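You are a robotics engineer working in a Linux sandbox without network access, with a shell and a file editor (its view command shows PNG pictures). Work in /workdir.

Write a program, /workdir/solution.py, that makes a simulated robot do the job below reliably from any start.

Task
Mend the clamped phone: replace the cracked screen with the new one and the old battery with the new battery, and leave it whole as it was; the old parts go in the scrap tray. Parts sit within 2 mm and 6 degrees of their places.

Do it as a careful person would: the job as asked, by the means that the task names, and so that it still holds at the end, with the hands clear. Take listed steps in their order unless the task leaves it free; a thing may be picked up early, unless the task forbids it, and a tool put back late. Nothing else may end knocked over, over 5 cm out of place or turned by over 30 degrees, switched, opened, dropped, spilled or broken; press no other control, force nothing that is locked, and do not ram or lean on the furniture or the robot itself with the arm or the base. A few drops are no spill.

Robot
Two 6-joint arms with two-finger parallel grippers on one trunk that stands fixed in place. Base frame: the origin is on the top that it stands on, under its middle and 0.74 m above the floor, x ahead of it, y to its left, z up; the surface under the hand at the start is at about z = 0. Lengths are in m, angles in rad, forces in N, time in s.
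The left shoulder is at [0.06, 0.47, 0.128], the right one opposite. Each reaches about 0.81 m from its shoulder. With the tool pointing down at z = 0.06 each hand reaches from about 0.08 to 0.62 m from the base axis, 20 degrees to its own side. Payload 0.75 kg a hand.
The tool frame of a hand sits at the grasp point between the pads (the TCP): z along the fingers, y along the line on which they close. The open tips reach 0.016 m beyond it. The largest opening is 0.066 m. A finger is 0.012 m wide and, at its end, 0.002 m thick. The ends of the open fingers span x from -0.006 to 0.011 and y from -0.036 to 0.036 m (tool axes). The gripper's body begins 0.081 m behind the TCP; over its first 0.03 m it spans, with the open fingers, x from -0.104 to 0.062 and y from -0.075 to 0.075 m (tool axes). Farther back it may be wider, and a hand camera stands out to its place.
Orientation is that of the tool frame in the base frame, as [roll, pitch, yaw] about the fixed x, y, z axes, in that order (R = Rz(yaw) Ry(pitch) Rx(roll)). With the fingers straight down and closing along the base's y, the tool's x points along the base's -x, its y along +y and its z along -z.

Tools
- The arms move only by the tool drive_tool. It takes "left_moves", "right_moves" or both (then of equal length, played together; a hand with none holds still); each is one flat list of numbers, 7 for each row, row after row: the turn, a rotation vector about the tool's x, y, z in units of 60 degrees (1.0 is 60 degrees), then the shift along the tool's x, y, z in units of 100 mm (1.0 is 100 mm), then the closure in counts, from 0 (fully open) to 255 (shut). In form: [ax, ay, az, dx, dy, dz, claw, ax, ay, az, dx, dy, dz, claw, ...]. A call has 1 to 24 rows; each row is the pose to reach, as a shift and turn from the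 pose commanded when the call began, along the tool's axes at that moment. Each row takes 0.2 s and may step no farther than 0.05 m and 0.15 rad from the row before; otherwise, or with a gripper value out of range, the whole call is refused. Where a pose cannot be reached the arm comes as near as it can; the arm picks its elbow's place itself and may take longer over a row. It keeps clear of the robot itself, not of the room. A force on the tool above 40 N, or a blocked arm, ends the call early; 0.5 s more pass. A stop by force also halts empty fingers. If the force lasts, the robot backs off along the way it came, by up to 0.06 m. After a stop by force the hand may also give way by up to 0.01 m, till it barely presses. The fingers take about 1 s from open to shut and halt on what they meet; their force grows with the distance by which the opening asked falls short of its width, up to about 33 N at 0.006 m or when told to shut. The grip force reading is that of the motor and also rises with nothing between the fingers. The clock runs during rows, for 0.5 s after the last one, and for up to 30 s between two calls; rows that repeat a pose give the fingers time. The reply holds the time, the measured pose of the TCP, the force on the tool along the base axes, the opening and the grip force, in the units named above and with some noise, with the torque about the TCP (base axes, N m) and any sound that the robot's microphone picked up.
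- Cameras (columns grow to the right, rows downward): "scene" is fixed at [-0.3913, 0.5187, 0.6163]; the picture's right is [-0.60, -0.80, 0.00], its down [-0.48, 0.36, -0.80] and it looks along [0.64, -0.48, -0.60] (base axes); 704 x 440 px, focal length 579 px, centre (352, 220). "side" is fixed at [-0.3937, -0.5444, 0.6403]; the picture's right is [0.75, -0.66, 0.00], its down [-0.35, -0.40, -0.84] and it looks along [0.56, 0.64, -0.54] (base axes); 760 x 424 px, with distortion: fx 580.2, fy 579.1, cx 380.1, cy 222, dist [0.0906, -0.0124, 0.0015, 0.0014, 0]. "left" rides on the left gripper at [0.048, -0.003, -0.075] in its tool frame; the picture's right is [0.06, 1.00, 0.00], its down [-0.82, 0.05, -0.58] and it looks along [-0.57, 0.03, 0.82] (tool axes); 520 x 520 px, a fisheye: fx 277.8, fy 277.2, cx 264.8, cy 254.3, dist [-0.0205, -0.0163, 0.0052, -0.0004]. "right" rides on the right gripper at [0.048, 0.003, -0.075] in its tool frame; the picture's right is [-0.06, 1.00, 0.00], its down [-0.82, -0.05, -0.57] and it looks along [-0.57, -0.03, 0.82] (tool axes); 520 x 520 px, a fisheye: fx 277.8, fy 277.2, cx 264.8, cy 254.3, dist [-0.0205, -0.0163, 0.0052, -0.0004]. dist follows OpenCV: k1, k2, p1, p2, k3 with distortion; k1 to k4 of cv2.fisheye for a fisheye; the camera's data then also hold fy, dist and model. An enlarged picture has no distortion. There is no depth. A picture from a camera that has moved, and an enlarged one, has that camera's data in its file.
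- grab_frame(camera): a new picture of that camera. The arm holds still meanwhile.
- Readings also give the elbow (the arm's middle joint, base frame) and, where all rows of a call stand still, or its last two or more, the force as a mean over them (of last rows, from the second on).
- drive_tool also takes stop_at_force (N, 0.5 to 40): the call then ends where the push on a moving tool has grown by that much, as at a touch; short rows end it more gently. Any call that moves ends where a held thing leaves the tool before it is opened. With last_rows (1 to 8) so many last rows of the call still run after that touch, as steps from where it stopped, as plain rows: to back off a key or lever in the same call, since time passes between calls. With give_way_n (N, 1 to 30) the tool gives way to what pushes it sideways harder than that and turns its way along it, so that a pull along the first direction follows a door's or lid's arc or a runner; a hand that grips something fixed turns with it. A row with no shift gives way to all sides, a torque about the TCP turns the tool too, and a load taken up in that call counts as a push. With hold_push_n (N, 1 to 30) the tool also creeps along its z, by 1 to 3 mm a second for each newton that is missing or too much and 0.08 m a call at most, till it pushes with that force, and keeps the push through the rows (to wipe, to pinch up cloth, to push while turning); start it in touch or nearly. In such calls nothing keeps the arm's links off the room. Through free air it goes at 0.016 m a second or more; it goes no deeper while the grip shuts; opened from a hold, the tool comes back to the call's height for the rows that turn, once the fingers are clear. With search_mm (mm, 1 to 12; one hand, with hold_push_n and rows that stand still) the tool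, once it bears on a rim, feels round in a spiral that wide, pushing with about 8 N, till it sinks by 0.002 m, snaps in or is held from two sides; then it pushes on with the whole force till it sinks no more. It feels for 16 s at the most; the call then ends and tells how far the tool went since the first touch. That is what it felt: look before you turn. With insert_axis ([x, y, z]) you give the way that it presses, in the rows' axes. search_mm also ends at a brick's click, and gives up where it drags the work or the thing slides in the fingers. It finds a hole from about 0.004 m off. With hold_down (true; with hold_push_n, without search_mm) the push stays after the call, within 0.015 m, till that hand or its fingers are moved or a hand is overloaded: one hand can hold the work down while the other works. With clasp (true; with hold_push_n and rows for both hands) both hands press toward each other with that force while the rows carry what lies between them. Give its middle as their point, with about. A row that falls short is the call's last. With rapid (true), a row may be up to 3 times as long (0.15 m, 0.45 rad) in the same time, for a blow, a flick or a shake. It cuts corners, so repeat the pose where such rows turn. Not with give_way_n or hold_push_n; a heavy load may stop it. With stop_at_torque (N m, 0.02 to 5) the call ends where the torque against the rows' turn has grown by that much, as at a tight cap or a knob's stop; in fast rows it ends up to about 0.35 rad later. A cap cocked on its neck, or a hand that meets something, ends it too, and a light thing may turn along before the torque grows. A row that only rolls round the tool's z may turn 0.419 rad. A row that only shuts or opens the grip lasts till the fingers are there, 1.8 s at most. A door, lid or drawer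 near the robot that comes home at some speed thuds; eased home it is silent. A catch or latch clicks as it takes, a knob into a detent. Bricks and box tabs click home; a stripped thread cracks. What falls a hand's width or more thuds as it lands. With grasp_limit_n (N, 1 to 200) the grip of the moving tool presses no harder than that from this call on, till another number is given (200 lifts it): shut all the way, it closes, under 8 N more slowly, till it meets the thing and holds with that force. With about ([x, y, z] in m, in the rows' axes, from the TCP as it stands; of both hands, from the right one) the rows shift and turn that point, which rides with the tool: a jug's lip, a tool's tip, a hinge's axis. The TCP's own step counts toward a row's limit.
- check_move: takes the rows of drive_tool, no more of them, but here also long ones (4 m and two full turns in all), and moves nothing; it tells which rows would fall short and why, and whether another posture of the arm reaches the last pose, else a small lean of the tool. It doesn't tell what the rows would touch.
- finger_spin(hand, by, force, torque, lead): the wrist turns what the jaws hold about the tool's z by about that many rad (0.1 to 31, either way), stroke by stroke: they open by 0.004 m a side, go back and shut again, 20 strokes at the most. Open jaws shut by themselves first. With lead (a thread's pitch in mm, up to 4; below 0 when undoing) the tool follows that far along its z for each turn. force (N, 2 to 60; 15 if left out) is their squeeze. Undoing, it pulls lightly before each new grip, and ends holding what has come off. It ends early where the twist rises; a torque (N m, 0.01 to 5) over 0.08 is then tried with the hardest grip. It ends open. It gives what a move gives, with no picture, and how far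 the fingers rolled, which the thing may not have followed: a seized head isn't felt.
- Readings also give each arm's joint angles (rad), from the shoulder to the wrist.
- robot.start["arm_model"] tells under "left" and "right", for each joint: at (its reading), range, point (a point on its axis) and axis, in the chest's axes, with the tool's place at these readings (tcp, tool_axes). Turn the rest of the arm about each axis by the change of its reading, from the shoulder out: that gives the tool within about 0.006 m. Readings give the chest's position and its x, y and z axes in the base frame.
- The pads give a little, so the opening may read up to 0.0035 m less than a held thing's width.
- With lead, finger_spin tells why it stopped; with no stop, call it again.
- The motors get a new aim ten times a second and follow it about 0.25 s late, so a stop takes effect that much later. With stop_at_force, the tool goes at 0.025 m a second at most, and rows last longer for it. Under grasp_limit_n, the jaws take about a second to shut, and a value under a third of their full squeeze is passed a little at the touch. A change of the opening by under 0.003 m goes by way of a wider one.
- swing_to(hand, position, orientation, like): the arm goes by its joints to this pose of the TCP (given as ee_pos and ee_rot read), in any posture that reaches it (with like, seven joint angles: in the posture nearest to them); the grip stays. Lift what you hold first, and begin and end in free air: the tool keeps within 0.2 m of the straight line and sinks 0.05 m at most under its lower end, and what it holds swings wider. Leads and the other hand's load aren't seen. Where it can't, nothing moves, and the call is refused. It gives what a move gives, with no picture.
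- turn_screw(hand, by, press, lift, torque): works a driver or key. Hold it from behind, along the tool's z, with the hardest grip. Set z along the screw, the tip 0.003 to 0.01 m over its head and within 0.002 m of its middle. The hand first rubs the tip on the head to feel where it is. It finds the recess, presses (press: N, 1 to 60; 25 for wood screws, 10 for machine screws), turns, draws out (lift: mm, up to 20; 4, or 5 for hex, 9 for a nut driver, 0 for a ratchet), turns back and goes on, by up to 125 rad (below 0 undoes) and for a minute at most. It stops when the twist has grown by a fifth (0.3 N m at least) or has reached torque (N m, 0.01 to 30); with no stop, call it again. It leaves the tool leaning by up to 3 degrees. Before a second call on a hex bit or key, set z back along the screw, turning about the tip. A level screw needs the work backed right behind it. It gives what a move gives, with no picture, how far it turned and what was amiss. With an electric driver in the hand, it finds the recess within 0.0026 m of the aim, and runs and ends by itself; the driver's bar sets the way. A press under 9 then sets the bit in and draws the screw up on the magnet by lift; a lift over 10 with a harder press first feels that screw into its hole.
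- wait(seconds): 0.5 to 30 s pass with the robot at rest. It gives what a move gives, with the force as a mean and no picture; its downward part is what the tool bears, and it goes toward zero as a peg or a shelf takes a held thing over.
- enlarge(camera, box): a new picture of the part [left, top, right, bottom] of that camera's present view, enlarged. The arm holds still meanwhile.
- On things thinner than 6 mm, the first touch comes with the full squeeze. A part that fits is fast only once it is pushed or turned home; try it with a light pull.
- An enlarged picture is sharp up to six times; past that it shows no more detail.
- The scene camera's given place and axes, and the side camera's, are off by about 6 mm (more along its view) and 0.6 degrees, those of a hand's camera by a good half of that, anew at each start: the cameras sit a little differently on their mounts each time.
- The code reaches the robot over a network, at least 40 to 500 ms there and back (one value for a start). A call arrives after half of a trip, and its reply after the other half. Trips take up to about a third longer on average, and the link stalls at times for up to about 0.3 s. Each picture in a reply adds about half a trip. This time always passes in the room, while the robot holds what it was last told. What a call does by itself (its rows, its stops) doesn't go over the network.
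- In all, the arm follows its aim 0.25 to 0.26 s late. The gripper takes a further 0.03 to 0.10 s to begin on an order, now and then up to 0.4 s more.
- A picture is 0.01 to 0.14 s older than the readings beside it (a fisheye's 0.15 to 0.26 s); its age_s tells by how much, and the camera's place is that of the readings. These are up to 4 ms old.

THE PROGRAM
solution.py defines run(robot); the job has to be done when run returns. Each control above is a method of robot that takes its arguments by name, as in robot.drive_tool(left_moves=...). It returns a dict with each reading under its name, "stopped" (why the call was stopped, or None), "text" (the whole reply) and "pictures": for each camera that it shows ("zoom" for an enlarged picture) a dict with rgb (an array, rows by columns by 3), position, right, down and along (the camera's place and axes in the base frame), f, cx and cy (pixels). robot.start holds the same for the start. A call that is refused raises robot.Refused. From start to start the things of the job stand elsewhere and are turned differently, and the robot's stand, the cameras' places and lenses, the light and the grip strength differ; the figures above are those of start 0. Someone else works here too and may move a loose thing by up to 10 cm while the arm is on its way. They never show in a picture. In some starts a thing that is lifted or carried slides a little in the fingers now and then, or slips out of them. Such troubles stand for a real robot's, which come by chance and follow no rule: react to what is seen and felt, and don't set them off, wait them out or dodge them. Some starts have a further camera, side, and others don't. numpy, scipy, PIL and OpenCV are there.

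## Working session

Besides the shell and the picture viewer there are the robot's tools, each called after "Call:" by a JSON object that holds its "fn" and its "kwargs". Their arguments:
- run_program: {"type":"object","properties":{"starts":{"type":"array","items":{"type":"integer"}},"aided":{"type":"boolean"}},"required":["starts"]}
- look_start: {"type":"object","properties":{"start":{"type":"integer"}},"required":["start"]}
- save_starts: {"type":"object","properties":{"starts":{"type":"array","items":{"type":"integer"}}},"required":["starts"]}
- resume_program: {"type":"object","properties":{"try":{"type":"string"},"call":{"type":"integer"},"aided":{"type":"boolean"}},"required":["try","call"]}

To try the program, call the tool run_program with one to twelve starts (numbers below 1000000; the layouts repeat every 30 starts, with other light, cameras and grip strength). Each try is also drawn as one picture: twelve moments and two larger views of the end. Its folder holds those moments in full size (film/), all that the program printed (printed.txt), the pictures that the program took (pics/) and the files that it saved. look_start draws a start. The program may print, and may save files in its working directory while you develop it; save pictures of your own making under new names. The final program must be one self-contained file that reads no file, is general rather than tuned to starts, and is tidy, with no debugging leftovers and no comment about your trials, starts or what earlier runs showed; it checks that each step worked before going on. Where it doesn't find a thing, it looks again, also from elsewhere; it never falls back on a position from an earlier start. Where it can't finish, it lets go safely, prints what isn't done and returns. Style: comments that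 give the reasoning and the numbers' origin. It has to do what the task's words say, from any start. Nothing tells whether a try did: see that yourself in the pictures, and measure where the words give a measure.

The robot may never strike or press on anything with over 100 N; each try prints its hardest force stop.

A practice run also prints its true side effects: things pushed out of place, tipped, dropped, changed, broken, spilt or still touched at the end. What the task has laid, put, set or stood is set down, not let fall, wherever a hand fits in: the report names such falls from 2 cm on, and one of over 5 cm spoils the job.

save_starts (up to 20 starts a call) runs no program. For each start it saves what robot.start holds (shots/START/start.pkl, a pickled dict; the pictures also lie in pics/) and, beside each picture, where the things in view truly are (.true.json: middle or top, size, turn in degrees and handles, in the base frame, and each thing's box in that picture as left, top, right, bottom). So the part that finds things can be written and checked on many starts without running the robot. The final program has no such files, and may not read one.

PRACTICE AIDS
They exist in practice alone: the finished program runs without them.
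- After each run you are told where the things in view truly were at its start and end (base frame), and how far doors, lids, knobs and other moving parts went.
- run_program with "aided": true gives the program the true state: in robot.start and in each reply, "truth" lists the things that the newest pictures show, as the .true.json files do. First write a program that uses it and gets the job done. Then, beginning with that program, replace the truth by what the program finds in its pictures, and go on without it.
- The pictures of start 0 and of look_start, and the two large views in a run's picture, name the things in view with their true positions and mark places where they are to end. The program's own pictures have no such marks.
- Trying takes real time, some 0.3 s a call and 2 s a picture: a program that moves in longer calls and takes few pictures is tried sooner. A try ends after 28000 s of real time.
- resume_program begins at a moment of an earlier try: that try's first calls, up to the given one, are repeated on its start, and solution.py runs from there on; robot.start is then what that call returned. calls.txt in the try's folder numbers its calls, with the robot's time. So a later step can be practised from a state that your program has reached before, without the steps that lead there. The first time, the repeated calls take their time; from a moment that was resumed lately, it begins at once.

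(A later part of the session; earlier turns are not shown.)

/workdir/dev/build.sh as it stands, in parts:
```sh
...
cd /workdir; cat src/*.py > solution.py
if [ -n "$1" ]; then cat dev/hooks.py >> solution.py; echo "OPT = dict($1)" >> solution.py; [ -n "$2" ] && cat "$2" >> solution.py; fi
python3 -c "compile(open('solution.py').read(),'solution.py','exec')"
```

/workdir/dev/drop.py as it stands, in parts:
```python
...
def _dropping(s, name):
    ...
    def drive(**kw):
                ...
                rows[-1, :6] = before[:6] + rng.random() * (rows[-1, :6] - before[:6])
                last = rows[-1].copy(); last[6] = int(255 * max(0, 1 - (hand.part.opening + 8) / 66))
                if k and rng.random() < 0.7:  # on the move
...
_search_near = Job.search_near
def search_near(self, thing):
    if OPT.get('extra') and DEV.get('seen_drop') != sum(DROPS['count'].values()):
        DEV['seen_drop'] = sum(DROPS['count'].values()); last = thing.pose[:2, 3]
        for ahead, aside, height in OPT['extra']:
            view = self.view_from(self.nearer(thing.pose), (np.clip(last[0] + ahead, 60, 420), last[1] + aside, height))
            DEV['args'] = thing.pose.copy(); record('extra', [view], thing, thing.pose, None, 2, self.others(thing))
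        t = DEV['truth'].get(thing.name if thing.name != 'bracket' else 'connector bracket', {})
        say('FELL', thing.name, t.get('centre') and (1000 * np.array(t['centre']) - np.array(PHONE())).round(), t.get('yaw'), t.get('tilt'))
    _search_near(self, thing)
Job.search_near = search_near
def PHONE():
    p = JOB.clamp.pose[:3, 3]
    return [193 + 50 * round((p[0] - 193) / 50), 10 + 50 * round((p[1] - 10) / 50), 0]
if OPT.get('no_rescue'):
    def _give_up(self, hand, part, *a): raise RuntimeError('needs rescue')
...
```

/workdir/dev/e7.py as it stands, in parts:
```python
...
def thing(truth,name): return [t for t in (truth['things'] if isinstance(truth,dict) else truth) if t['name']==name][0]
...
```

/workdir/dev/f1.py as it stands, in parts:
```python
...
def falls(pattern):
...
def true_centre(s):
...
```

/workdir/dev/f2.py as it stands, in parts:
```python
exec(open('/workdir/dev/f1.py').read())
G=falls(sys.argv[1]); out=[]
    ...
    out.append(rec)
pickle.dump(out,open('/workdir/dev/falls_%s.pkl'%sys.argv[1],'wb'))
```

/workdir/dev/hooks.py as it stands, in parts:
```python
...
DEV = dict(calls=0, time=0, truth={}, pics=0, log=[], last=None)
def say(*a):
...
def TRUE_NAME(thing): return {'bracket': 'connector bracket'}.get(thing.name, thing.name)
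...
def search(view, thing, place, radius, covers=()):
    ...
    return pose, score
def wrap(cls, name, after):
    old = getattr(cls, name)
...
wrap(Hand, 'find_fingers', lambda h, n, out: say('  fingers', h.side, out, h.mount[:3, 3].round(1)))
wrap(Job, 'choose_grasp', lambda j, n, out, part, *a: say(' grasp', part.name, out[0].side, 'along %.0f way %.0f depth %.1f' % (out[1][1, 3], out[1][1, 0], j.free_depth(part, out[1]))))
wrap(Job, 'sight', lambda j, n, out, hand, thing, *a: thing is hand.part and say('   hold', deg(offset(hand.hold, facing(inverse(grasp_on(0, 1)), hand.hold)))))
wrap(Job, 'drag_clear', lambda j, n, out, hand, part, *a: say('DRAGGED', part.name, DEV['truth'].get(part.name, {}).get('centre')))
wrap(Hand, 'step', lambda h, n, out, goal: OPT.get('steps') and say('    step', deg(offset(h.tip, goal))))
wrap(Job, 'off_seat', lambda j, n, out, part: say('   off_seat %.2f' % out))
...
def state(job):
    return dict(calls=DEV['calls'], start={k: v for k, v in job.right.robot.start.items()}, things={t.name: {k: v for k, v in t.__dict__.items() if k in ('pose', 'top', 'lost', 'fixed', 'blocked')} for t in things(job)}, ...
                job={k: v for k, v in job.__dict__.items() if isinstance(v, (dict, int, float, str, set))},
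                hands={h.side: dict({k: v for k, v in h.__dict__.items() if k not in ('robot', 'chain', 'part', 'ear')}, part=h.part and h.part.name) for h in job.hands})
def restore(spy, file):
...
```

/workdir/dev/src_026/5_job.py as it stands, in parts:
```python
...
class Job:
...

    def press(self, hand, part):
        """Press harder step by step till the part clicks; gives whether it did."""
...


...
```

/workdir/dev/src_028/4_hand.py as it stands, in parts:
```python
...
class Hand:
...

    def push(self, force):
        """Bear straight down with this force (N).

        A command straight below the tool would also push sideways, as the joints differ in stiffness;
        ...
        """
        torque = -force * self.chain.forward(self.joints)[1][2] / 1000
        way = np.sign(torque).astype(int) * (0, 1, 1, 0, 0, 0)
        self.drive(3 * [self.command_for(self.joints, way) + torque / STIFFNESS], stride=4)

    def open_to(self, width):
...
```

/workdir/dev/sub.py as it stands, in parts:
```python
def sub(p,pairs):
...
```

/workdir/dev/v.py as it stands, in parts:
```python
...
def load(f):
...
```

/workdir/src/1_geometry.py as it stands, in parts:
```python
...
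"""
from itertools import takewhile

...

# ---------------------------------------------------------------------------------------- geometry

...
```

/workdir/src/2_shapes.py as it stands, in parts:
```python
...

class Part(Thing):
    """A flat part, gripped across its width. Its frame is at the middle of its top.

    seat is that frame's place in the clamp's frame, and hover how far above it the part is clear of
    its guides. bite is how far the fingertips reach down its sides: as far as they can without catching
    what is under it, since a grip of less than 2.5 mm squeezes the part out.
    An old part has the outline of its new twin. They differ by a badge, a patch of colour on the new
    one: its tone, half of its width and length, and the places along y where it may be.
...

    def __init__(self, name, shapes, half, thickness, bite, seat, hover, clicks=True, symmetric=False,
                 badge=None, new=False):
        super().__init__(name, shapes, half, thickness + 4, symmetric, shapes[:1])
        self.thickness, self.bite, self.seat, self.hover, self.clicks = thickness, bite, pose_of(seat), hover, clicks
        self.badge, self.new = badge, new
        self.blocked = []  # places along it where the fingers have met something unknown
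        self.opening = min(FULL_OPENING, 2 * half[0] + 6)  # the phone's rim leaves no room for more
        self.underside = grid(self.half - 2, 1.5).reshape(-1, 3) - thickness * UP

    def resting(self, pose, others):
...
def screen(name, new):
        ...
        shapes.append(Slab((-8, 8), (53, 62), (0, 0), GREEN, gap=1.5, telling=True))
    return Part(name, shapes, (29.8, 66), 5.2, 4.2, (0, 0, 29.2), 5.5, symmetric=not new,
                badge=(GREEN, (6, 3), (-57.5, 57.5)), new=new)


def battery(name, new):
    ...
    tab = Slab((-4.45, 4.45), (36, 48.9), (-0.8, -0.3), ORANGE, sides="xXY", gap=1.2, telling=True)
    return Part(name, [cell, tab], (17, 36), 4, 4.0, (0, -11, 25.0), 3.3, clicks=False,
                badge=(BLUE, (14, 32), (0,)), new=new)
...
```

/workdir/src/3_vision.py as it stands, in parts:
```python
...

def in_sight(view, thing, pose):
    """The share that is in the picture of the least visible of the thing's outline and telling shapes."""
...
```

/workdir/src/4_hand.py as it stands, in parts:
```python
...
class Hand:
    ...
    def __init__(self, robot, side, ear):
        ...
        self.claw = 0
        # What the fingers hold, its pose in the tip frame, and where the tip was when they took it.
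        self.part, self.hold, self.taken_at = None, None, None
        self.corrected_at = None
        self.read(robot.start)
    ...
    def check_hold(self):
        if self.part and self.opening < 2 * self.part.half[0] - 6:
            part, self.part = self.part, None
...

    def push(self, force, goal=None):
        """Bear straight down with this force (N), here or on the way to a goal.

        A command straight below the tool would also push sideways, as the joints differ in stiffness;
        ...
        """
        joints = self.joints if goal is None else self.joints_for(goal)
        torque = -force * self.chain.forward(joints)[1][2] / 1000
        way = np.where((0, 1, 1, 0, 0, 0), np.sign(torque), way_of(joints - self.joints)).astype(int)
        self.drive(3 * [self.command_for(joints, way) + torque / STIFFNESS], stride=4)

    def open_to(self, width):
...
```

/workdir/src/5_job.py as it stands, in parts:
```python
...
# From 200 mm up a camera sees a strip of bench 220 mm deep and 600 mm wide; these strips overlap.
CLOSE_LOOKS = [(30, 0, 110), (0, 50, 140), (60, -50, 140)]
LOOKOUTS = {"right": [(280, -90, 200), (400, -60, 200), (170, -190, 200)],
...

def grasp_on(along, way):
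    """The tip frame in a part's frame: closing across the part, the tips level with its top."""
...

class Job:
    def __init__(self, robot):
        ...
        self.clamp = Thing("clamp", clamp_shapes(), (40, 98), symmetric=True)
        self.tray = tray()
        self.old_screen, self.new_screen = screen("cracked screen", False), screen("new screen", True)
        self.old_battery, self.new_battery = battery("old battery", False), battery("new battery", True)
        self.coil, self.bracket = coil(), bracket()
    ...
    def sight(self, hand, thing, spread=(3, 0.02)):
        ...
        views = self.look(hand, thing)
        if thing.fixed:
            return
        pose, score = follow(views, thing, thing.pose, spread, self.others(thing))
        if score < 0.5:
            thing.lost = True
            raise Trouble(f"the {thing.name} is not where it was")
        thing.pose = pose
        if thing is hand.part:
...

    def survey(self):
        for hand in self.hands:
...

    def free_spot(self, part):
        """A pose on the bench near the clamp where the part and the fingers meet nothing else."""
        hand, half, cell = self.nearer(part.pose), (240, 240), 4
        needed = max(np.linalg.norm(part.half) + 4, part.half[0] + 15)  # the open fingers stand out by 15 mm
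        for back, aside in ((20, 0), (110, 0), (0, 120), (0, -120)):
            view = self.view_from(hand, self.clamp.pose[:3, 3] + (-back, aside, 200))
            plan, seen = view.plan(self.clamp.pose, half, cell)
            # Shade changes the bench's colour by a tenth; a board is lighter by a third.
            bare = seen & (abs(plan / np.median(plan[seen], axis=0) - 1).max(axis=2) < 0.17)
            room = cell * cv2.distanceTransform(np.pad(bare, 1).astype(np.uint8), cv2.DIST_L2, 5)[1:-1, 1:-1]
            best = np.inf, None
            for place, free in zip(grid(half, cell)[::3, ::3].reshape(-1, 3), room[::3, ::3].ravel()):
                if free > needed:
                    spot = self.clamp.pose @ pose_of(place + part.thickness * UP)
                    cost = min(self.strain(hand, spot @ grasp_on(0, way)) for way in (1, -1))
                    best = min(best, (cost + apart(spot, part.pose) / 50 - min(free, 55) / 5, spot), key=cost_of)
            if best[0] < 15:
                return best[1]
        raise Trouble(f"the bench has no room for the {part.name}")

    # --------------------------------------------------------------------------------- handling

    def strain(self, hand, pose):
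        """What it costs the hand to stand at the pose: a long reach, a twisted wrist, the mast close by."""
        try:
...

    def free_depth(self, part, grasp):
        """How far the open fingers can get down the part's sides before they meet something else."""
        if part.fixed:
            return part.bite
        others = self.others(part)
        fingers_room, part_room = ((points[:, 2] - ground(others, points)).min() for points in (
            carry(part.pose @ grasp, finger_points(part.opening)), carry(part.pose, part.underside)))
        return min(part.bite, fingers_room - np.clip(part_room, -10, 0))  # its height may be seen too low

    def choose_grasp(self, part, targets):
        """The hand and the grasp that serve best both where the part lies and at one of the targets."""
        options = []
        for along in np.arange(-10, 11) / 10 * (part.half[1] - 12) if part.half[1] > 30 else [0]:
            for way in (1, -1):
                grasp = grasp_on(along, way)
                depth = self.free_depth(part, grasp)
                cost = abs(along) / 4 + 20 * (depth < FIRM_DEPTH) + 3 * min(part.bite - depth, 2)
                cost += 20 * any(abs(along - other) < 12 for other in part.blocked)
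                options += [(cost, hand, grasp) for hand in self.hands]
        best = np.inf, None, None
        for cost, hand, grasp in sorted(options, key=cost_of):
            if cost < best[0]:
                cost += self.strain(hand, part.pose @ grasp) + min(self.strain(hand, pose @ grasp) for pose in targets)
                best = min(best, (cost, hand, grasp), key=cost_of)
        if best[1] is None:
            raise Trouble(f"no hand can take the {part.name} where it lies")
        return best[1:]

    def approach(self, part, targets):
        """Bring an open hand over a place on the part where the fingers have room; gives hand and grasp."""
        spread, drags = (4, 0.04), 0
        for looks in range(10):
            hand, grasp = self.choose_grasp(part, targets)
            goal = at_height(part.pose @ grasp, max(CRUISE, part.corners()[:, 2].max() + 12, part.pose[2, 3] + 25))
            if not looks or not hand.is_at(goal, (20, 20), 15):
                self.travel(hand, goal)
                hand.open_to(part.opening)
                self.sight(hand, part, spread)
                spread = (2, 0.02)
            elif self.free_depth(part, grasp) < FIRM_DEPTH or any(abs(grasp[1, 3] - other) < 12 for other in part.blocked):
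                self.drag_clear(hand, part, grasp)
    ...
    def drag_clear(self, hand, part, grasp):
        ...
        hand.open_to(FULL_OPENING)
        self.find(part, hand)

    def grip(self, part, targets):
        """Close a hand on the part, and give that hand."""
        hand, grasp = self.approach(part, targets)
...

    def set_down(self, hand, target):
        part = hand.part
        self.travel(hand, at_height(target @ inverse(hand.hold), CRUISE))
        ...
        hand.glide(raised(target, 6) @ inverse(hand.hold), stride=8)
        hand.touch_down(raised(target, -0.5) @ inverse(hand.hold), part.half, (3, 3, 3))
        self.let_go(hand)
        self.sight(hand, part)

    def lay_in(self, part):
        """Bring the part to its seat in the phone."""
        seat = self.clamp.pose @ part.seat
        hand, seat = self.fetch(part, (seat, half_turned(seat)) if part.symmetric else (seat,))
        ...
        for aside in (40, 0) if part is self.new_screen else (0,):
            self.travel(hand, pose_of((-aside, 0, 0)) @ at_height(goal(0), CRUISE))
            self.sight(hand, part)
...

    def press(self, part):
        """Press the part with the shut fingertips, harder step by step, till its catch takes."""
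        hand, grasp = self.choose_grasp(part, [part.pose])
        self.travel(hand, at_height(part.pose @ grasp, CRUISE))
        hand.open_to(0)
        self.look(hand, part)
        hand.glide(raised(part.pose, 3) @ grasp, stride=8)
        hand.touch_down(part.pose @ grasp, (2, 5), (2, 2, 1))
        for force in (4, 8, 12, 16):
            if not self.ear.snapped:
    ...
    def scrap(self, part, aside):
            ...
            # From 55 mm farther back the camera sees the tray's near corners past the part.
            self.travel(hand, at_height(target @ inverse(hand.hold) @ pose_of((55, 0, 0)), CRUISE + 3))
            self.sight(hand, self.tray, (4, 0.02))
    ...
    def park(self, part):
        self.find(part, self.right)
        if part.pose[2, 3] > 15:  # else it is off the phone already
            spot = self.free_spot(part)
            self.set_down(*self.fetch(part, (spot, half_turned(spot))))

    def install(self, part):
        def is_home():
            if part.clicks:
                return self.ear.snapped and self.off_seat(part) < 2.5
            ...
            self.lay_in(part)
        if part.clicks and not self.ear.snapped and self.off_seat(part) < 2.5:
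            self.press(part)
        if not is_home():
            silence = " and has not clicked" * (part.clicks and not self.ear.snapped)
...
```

```bash
cd /workdir; cat > dev/f4.py <<'E'
exec(open('/workdir/dev/f1.py').read())
G=falls(sys.argv[1]); C=pickle.load(open('/workdir/dev/falls_%s.pkl'%sys.argv[1],'rb'))
def err(thing,pose,g):
    if pose is None: return 99,99,99
    c,yaw,t=true_centre(g[-1]); mid=carry(pose,(0,6.4 if 'battery' in thing.name else 0,-thing.thickness/2))
    dy=np.degrees(heading(pose)-yaw); dy=(dy+90)%180-90
    return np.linalg.norm(mid-c),abs(dy),abs(np.degrees(tilt(pose))-t)
def score(views,thing,pose,covers,sp,re):
    return np.mean([agreement([v],thing,fit([v],thing,pose,pose,sp,re,covers),covers) for v in views])
for pick in eval(sys.argv[2]):
  for name,rot,sp,re in eval(sys.argv[3]):
    rows=[]
    for k,(g,rec) in enumerate(zip(G,C)):
        if k in (15,25): continue
        R=[replay(g[i]) for i in pick]; views=[r[0][0] for r in R]; thing,covers=R[0][1:]
        cands=[c for i in pick for c in rec[i] if c[0] is not None]
        poses=[fit(views,thing,c[0],c[0],(8,rot),(10,7,5,4,3,2),covers) for c in cands]
        res=sorted([(p,score(views,thing,p,covers,sp,re)) for p in poses],key=score_of)[::-1]
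        far=[r[1] for r in res[1:] if apart(r[0],res[0][0])>6]
        rows.append((k,res[0][1],max(far+[0]),*err(thing,res[0][0],g)))
    r=np.array(rows); bad=r[(r[:,3]>7)|(r[:,4]>3)|(r[:,5]>6)]
    print(pick,name,'min scores',np.sort(r[:,1])[:4],'false',np.sort(r[:,2])[::-1][:4],'tilt rms %.1f'%np.sqrt(np.mean(r[:,5]**2)),'bad',bad.round(2).tolist(),flush=True)
E
(timeout 560 python3 dev/f4.py 032 '[(0,1,2)]' '[("a",0.2,(0.7,0.005),(4,3,2)),("b",0.2,(2,0.015),(5,4,3,2)),("c",0.08,(2,0.015),(5,4,3,2))]' > /tmp/o1 2>&1 & timeout 560 python3 dev/f4.py 032 '[(0,3,4),(2,3,4),(1,2,3),(0,1,3)]' '[("b",0.12,(2,0.015),(5,4,3,2))]' > /tmp/o2 2>&1; wait); cat /tmp/o1 /tmp/o2
```

```text
(0, 1, 2) a min scores [0.55 0.58 0.65 0.66] false [0.66 0.58 0.57 0.57] tilt rms 3.6 bad [[2.0, 0.65, 0.42, 7.15, 0.11, 1.31], [5.0, 0.55, 0.42, 1.62, 5.74, 16.25]]
(0, 1, 2) b min scores [0.6  0.67 0.68 0.68] false [0.67 0.61 0.58 0.57] tilt rms 3.0 bad [[2.0, 0.68, 0.56, 7.15, 0.11, 1.31], [5.0, 0.6, 0.47, 1.68, 4.49, 11.29]]
(0, 1, 2) c min scores [0.61 0.68 0.68 0.69] false [0.62 0.61 0.59 0.57] tilt rms 3.6 bad [[2.0, 0.68, 0.56, 7.2, 0.1, 1.07], [5.0, 0.61, 0.44, 1.23, 3.47, 12.87], [10.0, 1.0, 0.46, 1.04, 0.0, 9.57], [20.0, 1.0, 0.59, 2.02, 0.27, 6.81]]
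(0, 3, 4) b min scores [0.52 0.55 0.56 0.6 ] false [0.68 0.58 0.54 0.53] tilt rms 3.6 bad [[2.0, 0.68, 0.44, 5.22, 0.84, 7.95], [10.0, 1.0, 0.0, 0.45, 0.13, 9.78], [13.0, 0.6, 0.58, 3.32, 0.13, 8.89], [18.0, 0.52, 0.45, 92.14, 0.68, 0.59], [24.0, 0.55, 0.0, 1.36, 7.71, 0.58], [26.0, 0.6, 0.54, 1.12, 0.61, 8.91]]
(2, 3, 4) b min scores [0.49 0.53 0.55 0.56] false [0.8  0.61 0.59 0.55] tilt rms 4.8 bad [[0.0, 0.49, 0.4, 114.54, 1.41, 1.92], [2.0, 0.69, 0.53, 111.83, 0.17, 13.16], [5.0, 0.71, 0.55, 7.35, 3.63, 11.17], [13.0, 0.6, 0.59, 3.15, 0.27, 9.33], [18.0, 0.53, 0.5, 95.36, 0.5, 7.54], [23.0, 0.55, 0.44, 4.07, 3.37, 2.94], [26.0, 0.56, 0.55, 66.61, 1.84, 13.73]]
(1, 2, 3) b min scores [0.51 0.68 0.68 0.69] false [0.6  0.59 0.56 0.56] tilt rms 2.9 bad [[18.0, 0.51, 0.49, 82.2, 3.52, 8.67], [30.0, 0.69, 0.43, 2.52, 0.13, 6.68]]
(0, 1, 3) b min scores [0.57 0.63 0.67 0.75] false [0.7  0.55 0.53 0.52] tilt rms 2.2 bad [[24.0, 0.57, 0.0, 1.14, 7.99, 0.43]]
```

```bash
cd /workdir; cat > /tmp/ed3.py <<'E'
exec(open('/workdir/dev/sub.py').read())
sub('src/1_geometry.py',[("from itertools import takewhile","from itertools import cycle, islice, product, takewhile")])
sub('src/2_shapes.py',[
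('''class Part(Thing):
    """A flat part, gripped across its width. Its frame is at the middle of its top.

    seat is that frame's place in the clamp's frame, and hover how far above it the part is clear of
    its guides. bite is how far the fingertips reach down its sides: as far as they can without catching
    what is under it, since a grip of less than 2.5 mm squeezes the part out.
''','''class Grasp:
    """A way to take a part: the tip frame in the part's frame, level with its top, and the width between the pads.

    A square grasp closes across the part's width with the fingers normal to it, as it takes to lay the
    part in. Other grasps only serve to move it; they may meet one side higher than the other, by rise.
    """

    def __init__(self, pose, width, square, rise=0.0):
        self.pose, self.width, self.square, self.rise = pose, width, square, rise
        self.opening = min(FULL_OPENING, width + 6)  # the phone's rim leaves no room for more

    def is_like(self, other):
        return apart(self.pose, other.pose) < 10 and abs(self.width - other.width) < 3


class Part(Thing):
    """A flat part. Its frame is at the middle of its top.

    seat is that frame's place in the clamp's frame, and hover how far above it the part is clear of
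    its guides. bite is how far the fingertips reach down its sides: as far as they can without catching
    what is under it, since a shallow grip squeezes the part out. leeway is how far from its middle it
    may be held and still be laid in.
'''),
('''seat, hover, clicks=True, symmetric=False,
                 badge=None, new=False):''','''seat, hover, leeway=0, clicks=True, symmetric=False,
                 badge=None, new=False):'''),
('''        self.badge, self.new = badge, new
        self.blocked = []  # places along it where the fingers have met something unknown
        self.opening = min(FULL_OPENING, 2 * half[0] + 6)  # the phone's rim leaves no room for more
        self.underside = grid(self.half - 2, 1.5).reshape(-1, 3) - thickness * UP
''','''        self.leeway, self.badge, self.new = leeway, badge, new
        self.underside = grid(self.half - 2, 1.5).reshape(-1, 3) - thickness * UP
        self.failed = []  # the grasps that have not worked where it now lies

    def square_grasps(self):
        return [Grasp(pose_of((0, along, 0), pointing_down(yaw)), 2 * self.half[0], True)
                for along in range(-self.leeway, self.leeway + 1, 6) for yaw in (np.pi / 2, -np.pi / 2)]

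    def upright_grasps(self):
        """Grasps with the fingers straight down, however the part lies: across its width and, if short, its length."""
        grasps = []
        for axis in (axis for axis in (0, 1) if 2 * self.half[axis] < FULL_OPENING - 5):
            across, run, normal = self.pose[:3, axis], self.pose[:3, 1 - axis], self.pose[:3, 2]
            closing = unit(np.cross(UP, run))
            width = 2 * self.half[axis] * abs(across @ closing) + self.thickness * abs(normal @ closing)
            rise = 2 * self.half[axis] * abs(across[2])
            middle = self.pose[:3, 3] - self.thickness / 2 * (normal @ closing) * closing - rise / 2 * UP
            for share, way in product(np.linspace(-1, 1, 9), (1, -1)):
                place = middle + share * (self.half[1 - axis] - 6) * run
                tip = pose_of(place, pointing_down(np.arctan2(way * run[1], way * run[0])))
                grasps.append(Grasp(inverse(self.pose) @ tip, width, False, rise + 6 * abs(run[2])))
        return grasps
'''),
("(0, 0, 29.2), 5.5, symmetric=not new,","(0, 0, 29.2), 5.5, leeway=54, symmetric=not new,"),
("(0, -11, 25.0), 3.3, clicks=False,","(0, -11, 25.0), 3.3, leeway=0 if new else 24, clicks=False,"),
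])
sub('src/3_vision.py',[('''def in_sight(view''','''def search_jointly(views, thing, place, radius, heights, covers):
    """The pose that several views from different sides bear out best, and its mean agreement.

    Among clutter one view alone may favour a chance outline, and it tells little of a thing's tilt.
    """
    best = None, 0.0
    for view, height in product(views, heights):
        guess, _ = search(view, thing, np.r_[place, height], radius, covers)
        if guess is not None:
            pose = fit(views, thing, guess, guess, (8.0, 0.2), (10, 7, 5, 4, 3, 2), covers)
            # Each view's own pose may be off by a mm or two.
            score = np.mean([agreement([each], thing, fit([each], thing, pose, pose, (2, 0.015), (5, 4, 3, 2), covers), covers)
                             for each in views])
            if score > best[1] and thing.may_be_at(view, pose, covers):
                best = pose, score
        if best[1] > 0.85:
            break
    return best


def in_sight(view''')])
sub('src/4_hand.py',[
('''        # What the fingers hold, its pose in the tip frame, and where the tip was when they took it.
        self.part, self.hold, self.taken_at = None, None, None
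''','''        # What the fingers hold, by which grasp, its pose in the tip frame, and where the tip was when they took it.
        self.part, self.grasp, self.hold, self.taken_at = None, None, None, None
'''),
("self.opening < 2 * self.part.half[0] - 6:","self.opening < self.grasp.width - 6:"),
('''    def push(self, force, goal=None):
        """Bear straight down with this force (N), here or on the way to a goal.
''','''    def push(self, force):
        """Bear straight down with this force (N).
'''),
('''        joints = self.joints if goal is None else self.joints_for(goal)
        torque = -force * self.chain.forward(joints)[1][2] / 1000
        way = np.where((0, 1, 1, 0, 0, 0), np.sign(torque), way_of(joints - self.joints)).astype(int)
        self.drive(3 * [self.command_for(joints, way) + torque / STIFFNESS], stride=4)
''','''        torque = -force * self.chain.forward(self.joints)[1][2] / 1000
        way = np.sign(torque).astype(int) * (0, 1, 1, 0, 0, 0)
        self.drive(3 * [self.command_for(self.joints, way) + torque / STIFFNESS], stride=4)
'''),
])
between('src/5_job.py','def grasp_on','class Job','')
sub('src/5_job.py',[
("CLOSE_LOOKS = [(30, 0, 110), (0, 50, 140), (60, -50, 140)]","CLOSE_LOOKS = [(30, 0, 110), (0, 50, 140), (60, -50, 140), (-20, -30, 110)]"),
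("        self.tray = tray()\n","        self.tray = tray()\n        self.close_looks = cycle(CLOSE_LOOKS)\n"),
('''        if thing.fixed:
            return
        pose, score''','''        if thing.fixed:
            return
        if thing is hand.part:
            if not hand.grasp.square:
                return
            spread = (0.5, 3, 1.5, 0.04, 0.02, 0.01)  # it can slide and swing between the pads, but no more
        pose, score'''),
])
between('src/5_job.py','    def search_near','    def survey','''    def search_near(self, thing):
        """Look at the thing's last place from three sides, and from others next time: reflections hide edges."""
        hand, last = self.nearer(thing.pose), thing.pose[:2, 3]
        views = [self.view_from(hand, (np.clip(last[0], 60, 390) + ahead, last[1] + aside, height))
                 for ahead, aside, height in islice(self.close_looks, 3)]
        heights = [thing.top] + [17, 28] * isinstance(thing, Part)  # it may lean on the phone or lie on it
        pose, score = search_jointly(views, thing, last, 130, heights, self.others(thing))
        if score > 0.58:
            thing.pose, thing.lost = pose, False

''')
between('src/5_job.py','    def free_spot','    # ---------------------------------------------------------------------------------'+' handling','''    def free_spot(self, part):
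        """A pose on the bench near the clamp where the part and the fingers meet nothing else."""
        hand, half, cell = self.nearer(part.pose), (240, 240), 4
        extent = np.max([abs(shape.points[:, :2]).max(axis=0) for shape in part.shapes], axis=0)
        footprint = np.ones(2 * ((extent + (17, 10)) // cell).astype(int)[::-1] + 1, np.uint8)  # with the fingers
        grasps = [grasp.pose for grasp in part.square_grasps() if grasp.pose[1, 3] == 0]
        for back, aside in ((20, 0), (110, 0), (60, 130), (60, -130)):
            view = self.view_from(hand, self.clamp.pose[:3, 3] + (-back, aside, 200))
            plan, seen = view.plan(self.clamp.pose, half, cell)
            # Shade changes the bench's colour by a tenth; a board is lighter by a third.
            bare = seen & (abs(plan / np.median(plan[seen], axis=0) - 1).max(axis=2) < 0.17)
            fits = cv2.erode(bare.astype(np.uint8), footprint, borderValue=0)
            room = cell * cv2.distanceTransform(fits, cv2.DIST_L2, 5)
            best = np.inf, None
            for place, spare in zip(grid(half, cell)[::3, ::3].reshape(-1, 3), room[::3, ::3].ravel()):
                if spare > 0:
                    spot = self.clamp.pose @ pose_of(place + part.thickness * UP)
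                    cost = min(self.strain(hand, spot @ grasp) for grasp in grasps)
                    best = min(best, (cost + apart(spot, part.pose) / 50 - min(spare, 20) / 5, spot), key=cost_of)
            if best[0] < 20:
                return best[1]
        raise Trouble(f"the bench has no room for the {part.name}")

''')
between('src/5_job.py','    def free_depth','    def lay_in','''    def free_depth(self, part, grasp):
        """How far the open fingers can get down the part's sides before they meet something else."""
        if part.fixed:
            return part.bite
        others = self.others(part)
        fingers_room, part_room = ((points[:, 2] - ground(others, points)).min() for points in (
            carry(part.pose @ grasp.pose, finger_points(grasp.opening)), carry(part.pose, part.underside)))
        return min(part.bite, fingers_room - np.clip(part_room, -10, 0))  # its height may be seen too low

    def choose_grasp(self, part, targets):
        """The hand and the grasp that serve best both where the part lies and at one of the targets."""
        options = []
        for grasp in part.square_grasps() + ([] if part.fixed else part.upright_grasps()):
            depth = self.free_depth(part, grasp)
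            cost = (np.linalg.norm(grasp.pose[:2, 3]) / 4 + (0 if grasp.square else 15 + grasp.rise / 3)
                    + 3 * (part.bite - depth) + 20 * (depth < FIRM_DEPTH) + 20 * sum(map(grasp.is_like, part.failed)))
            options += [(cost, hand, grasp) for hand in self.hands]
        best = np.inf, None, None
        for cost, hand, grasp in sorted(options, key=cost_of):
            if cost < best[0]:
                cost += self.strain(hand, part.pose @ grasp.pose)
                if grasp.square:
                    cost += min(self.strain(hand, target @ grasp.pose) for target in targets)
                best = min(best, (cost, hand, grasp), key=cost_of)
        if best[1] is None:
            raise Trouble(f"no hand can take the {part.name} where it lies")
        return best[1:]

    def approach(self, part, targets):
        """Bring an open hand over the part; gives the hand and the grasp that are best after a close look."""
        for looks, spread in enumerate(((4, 0.04), (2, 0.02), (2, 0.02))):
            hand, grasp = self.choose_grasp(part, targets)
            goal = at_height(part.pose @ grasp.pose, max(CRUISE, part.pose[2, 3] + 25))
            if looks and hand.is_at(goal, (20, 20), 15) and abs(hand.opening - grasp.opening) < 1.5:
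                break
            self.travel(hand, goal)
            hand.open_to(grasp.opening)
            self.sight(hand, part, spread)
        return hand, grasp

    def grip(self, hand, part, grasp):
        """Lower the open fingers around the part and close them."""
        def goal(height):
            return part.pose @ grasp.pose @ pose_of(-height * UP)

        if self.free_depth(part, grasp) < 0:
            part.lost = True
            raise Trouble(f"the fingers have no room beside the {part.name}")
        if not part.fixed:
            part.failed.append(grasp)  # till it has worked
        tips = grasp.width / 2, 5
        hand.glide(goal(grasp.rise + 8))
        self.sight(hand, part)
        self.steer(hand, part, lambda: goal(grasp.rise + 3), tips, (0.7, 1.2, 1.0))
        for _ in range(2):
            hand.touch_down(goal(-part.bite), tips, (1.5, 2, 0.6))
            self.sight(hand, part)
            depth = offset(hand.tip, goal(0))[2]
            if abs(depth - part.bite) < 0.7:
                break
        # Where the tips have landed on what the part lies on, the depth is seen as 2.7 to 3.7 mm.
        if not 2.2 < depth < part.bite + 0.9:
            raise Trouble(f"the fingertips are {depth:.1f} mm down the sides of the {part.name}")
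        # As they close, the pads centre the part and turn it square to themselves.
        hold = nudged(np.eye(4), offset(goal(0), hand.tip) * (1, 0, 1, 1, 1, 0)) @ inverse(grasp.pose)
        if not grasp.square:  # then it is carried as if it lay level on its lowest corner
            lowest = part.corners()[:, 2].min()
            hold = inverse(hand.tip) @ at_height(level(part.pose), lowest)
        part.fixed = False
        hand.open_to(0)
        # The pads give, so the opening reads up to 3.5 mm under the part's width.
        if not -4 < hand.opening - grasp.width < 1 + grasp.rise / 2:
            raise Trouble(f"the fingers closed to {hand.opening:.1f} mm on the {part.name}")
        hand.part, hand.grasp, hand.hold, hand.taken_at = part, grasp, hold, hand.tip

    def lift(self, hand, targets):
        """Raise what the hand has gripped and level it; gives the target that the hand reaches best."""
        part = hand.part
        hand.glide(self.over(hand, level(hand.tip @ hand.hold), 3), stride=3)
        if hand.tip[2, 3] < CRUISE - 8:
            raise Trouble(f"the {part.name} does not come up")
        part.failed = []
        self.sight(hand, part)
        return min(targets, key=lambda target: self.strain(hand, target @ inverse(hand.hold)))

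    def over(self, hand, target, extra=0):
        """The hand's pose that has its part at cruising height over the target."""
        return at_height(target, CRUISE + hand.part.bite + extra) @ inverse(hand.hold)

    def fetch(self, part, targets):
        """Pick the part up squarely, so that it can be laid at one of the targets; gives the hand and that target."""
        hand, grasp = self.approach(part, targets)
        if not grasp.square:
            self.park(part)
            hand, grasp = self.approach(part, targets)
        if not grasp.square:
            raise Trouble(f"the {part.name} can't be taken squarely")
        self.grip(hand, part, grasp)
        return hand, self.lift(hand, targets)

    def let_go(self, hand):
        """Open the fingers where they are and draw them up."""
        part, hand.part = hand.part, None
        part.pose, part.lost = hand.tip @ hand.hold, not hand.grasp.square
        hand.open_to(hand.grasp.opening if hand.grasp.square else FULL_OPENING)
        hand.glide(at_height(hand.tip, CRUISE + 8), stride=8)
        self.find(part, hand)
        self.sight(hand, part)

    def set_down(self, hand, target):
        part = hand.part
        self.travel(hand, self.over(hand, target))
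        self.sight(hand, part)
        hand.glide(raised(target, 6) @ inverse(hand.hold), stride=8)
        hand.touch_down(raised(target, -0.5) @ inverse(hand.hold), part.half, (3, 3, 3))
        self.let_go(hand)

''')
sub('src/5_job.py',[
('''        self.find(part, hand)
        self.sight(hand, part)

    def set_down''','''
    def set_down'''),
('''(3, 3, 3))
        self.let_go(hand)
''','''(3, 3, 3))
        self.let_go(hand)
        if part.lost:
            self.find(part, hand)
        else:
            self.sight(hand, part)
'''),
("self.travel(hand, pose_of((-aside, 0, 0)) @ at_height(goal(0), CRUISE))","self.travel(hand, pose_of((-aside, 0, 0)) @ self.over(hand, seat))"),
("self.travel(hand, at_height(target @ inverse(hand.hold) @ pose_of((55, 0, 0)), CRUISE + 3))","self.travel(hand, self.over(hand, target, 3) @ pose_of((55, 0, 0)))"),
('''        hand, grasp = self.choose_grasp(part, [part.pose])
        self.travel(hand, at_height(part.pose @ grasp, CRUISE))
        hand.open_to(0)
        self.look(hand, part)
        hand.glide(raised(part.pose, 3) @ grasp, stride=8)
        hand.touch_down(part.pose @ grasp, (2, 5), (2, 2, 1))
''','''        top = part.pose @ hand.grasp.pose @ pose_of((hand.grasp.pose[1, 3] * -hand.grasp.pose[1, 0], 0, 0))
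        hand.open_to(0)
        self.look(hand, part)
        hand.glide(raised(top, 3), stride=8)
        hand.touch_down(top, (2, 5), (2, 2, 1))
'''),
("    def press(self, part):","    def press(self, hand, part):"),
('''        hand.open_to(part.opening)
        self.sight(hand, part)
''','''        hand.open_to(hand.grasp.opening)
        self.sight(hand, part)
'''),
('''        self.let_go(hand)
        self.sight(hand, part)

    def press''','''        self.let_go(hand)
        self.sight(hand, part)
        if part.clicks and not self.ear.snapped and self.off_seat(part) < 2.5:
            self.press(hand, part)

    def press'''),
('''        if part.clicks and not self.ear.snapped and self.off_seat(part) < 2.5:
            self.press(part)
''',''),
('''        if part.pose[2, 3] > 15:  # else it is off the phone already
            spot = self.free_spot(part)
            self.set_down(*self.fetch(part, (spot, half_turned(spot))))
''','''        spot = self.free_spot(part)
        targets = spot, half_turned(spot)
        hand, grasp = self.approach(part, targets)
        self.grip(hand, part, grasp)
        self.set_down(hand, self.lift(hand, targets))
'''),
("        top = part.pose @ hand.grasp.pose @ pose_of((hand.grasp.pose[1, 3] * -hand.grasp.pose[1, 0], 0, 0))\n","        top = pose_of(part.pose[:3, 3], hand.tip[:3, :3])\n"),
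])
sub('dev/hooks.py',[
("wrap(Job, 'drag_clear', lambda j, n, out, hand, part, *a: say('DRAGGED', part.name, DEV['truth'].get(part.name, {}).get('centre')))\n",""),
("'along %.0f way %.0f depth %.1f' % (out[1][1, 3], out[1][1, 0], j.free_depth(part, out[1]))","'square' if out[1].square else 'UPRIGHT', 'at %s width %.1f rise %.1f depth %.1f' % (out[1].pose[:2, 3].round(), out[1].width, out[1].rise, j.free_depth(part, out[1]))"),
("facing(inverse(grasp_on(0, 1)), hand.hold)","inverse(hand.grasp.pose)"),
("'fixed', 'blocked')","'fixed')"),
("if k not in ('robot', 'chain', 'part', 'ear')","if k not in ('robot', 'chain', 'part', 'ear', 'grasp')"),
("def wrap(cls","""_jointly = search_jointly
def search_jointly(views, thing, *a):
    pose, score = _jointly(views, thing, *a)
    say('   JOINT  %-14s %.2f' % (thing.name, score), None if pose is None else (pose[:3, 3].round(1), round(np.degrees(heading(pose)), 1), round(np.degrees(tilt(pose)), 1)), [DEV['truth'].get(TRUE_NAME(thing), {}).get(k) for k in ('centre', 'yaw', 'tilt')])
    return pose, score
def wrap(cls"""),
])
between('dev/drop.py',"if OPT.get('no_rescue')",None,'')
sub('dev/drop.py',[("(hand.part.opening + 8)","(hand.grasp.opening + 8)")])
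E
python3 /tmp/ed3.py; cat > dev/log.sh <<'E'
#!/bin/sh
# log.sh RUN [from-call] [to-call]
f=$(ls -d /workdir/runs/$1/dev.txt /workdir/runs/$1*/dev.txt 2>/dev/null | head -1)
[ -f /workdir/runs/$1/dev.txt ] && f=/workdir/runs/$1/dev.txt
grep '^\[' $f | sed 's/np.float64//g; s/array//g; s/  */ /g; s/\[ /[/g; s/ \]/]/g; s/\.\([] ]\)/\1/g' | awk -v a=${2:-0} -v b=${3:-99999} '{c=substr($1,2)+0; if (c>=a && c<=b) print}'
E
sed -i "s/grep -h 'FELL\\\\|DRAGGED/grep -h 'FORCED\\\\|JOINT/" dev/brief.sh; cat dev/brief.sh; python3 -m pyflakes --version 2>/dev/null; ls runs/032_start0/state* runs/032_start1/state* runs/032_start2/state* runs/032_start6/state* | tr '\n' ' '; dev/build.sh 'draw=1,first=3,last=3,state="/workdir/runs/032_start0/state3_193.pkl"'
```

```text
#!/bin/sh
# brief.sh RUN : per start, the sounds, troubles, holds, seats
for d in /workdir/runs/$1*; do echo "== $(basename $d)"; grep -h 'FORCED\|JOINT\|HEARD\|TROUBLE\|off_seat\|STEP\|CRASH' $d/dev.txt | sed 's/^\[ *\([0-9]*\) *[0-9.]*\] */\1:/; s/==== STEP \([0-9]\).*/\n S\1/; s/HEARD //; s/off_seat /o/; s/!!!! TROUBLE/!!/' | tr '\n' ' ' | sed 's/[0-9]*:  S/ | S/g'; echo; done
runs/032_start0/state0_0.pkl runs/032_start0/state1_44.pkl runs/032_start0/state1_83.pkl runs/032_start0/state2_146.pkl runs/032_start0/state3_152.pkl runs/032_start0/state3_192.pkl runs/032_start0/state3_257.pkl runs/032_start0/state99_269.pkl runs/032_start1/state0_0.pkl runs/032_start1/state1_35.pkl runs/032_start1/state1_74.pkl runs/032_start1/state2_138.pkl runs/032_start1/state3_144.pkl runs/032_start1/state3_188.pkl runs/032_start1/state4_211.pkl runs/032_start1/state4_249.pkl runs/032_start1/state5_312.pkl runs/032_start1/state5_346.pkl runs/032_start1/state6_420.pkl runs/032_start1/state6_460.pkl runs/032_start1/state7_541.pkl runs/032_start1/state7_579.pkl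 runs/032_start1/state8_649.pkl runs/032_start1/state99_659.pkl runs/032_start2/state0_0.pkl runs/032_start2/state1_116.pkl runs/032_start2/state1_43.pkl runs/032_start2/state1_77.pkl runs/032_start2/state2_161.pkl runs/032_start2/state3_167.pkl runs/032_start2/state3_204.pkl runs/032_start2/state4_289.pkl runs/032_start2/state4_328.pkl runs/032_start2/state4_377.pkl runs/032_start2/state5_414.pkl runs/032_start2/state5_449.pkl runs/032_start2/state6_522.pkl runs/032_start2/state6_566.pkl runs/032_start2/state99_598.pkl runs/032_start6/state0_0.pkl runs/032_start6/state1_47.pkl runs/032_start6/state1_92.pkl runs/032_start6/state2_159.pkl runs/032_start6/state3_166.pkl runs/032_start6/state3_205.pkl runs/032_start6/state4_269.pkl runs/032_start6/state4_310.pkl runs/032_start6/state4_376.pkl runs/032_start6/state5_427.pkl runs/032_start6/state5_464.pkl runs/032_start6/state99_498.pkl 
```

```bash
cd /workdir; ls; wc -l src/*
```

```text
dev
pics
runs
shots
solution.py
src
start0
  123 src/1_geometry.py
  303 src/2_shapes.py
  279 src/3_vision.py
  273 src/4_hand.py
  495 src/5_job.py
 1473 total
```

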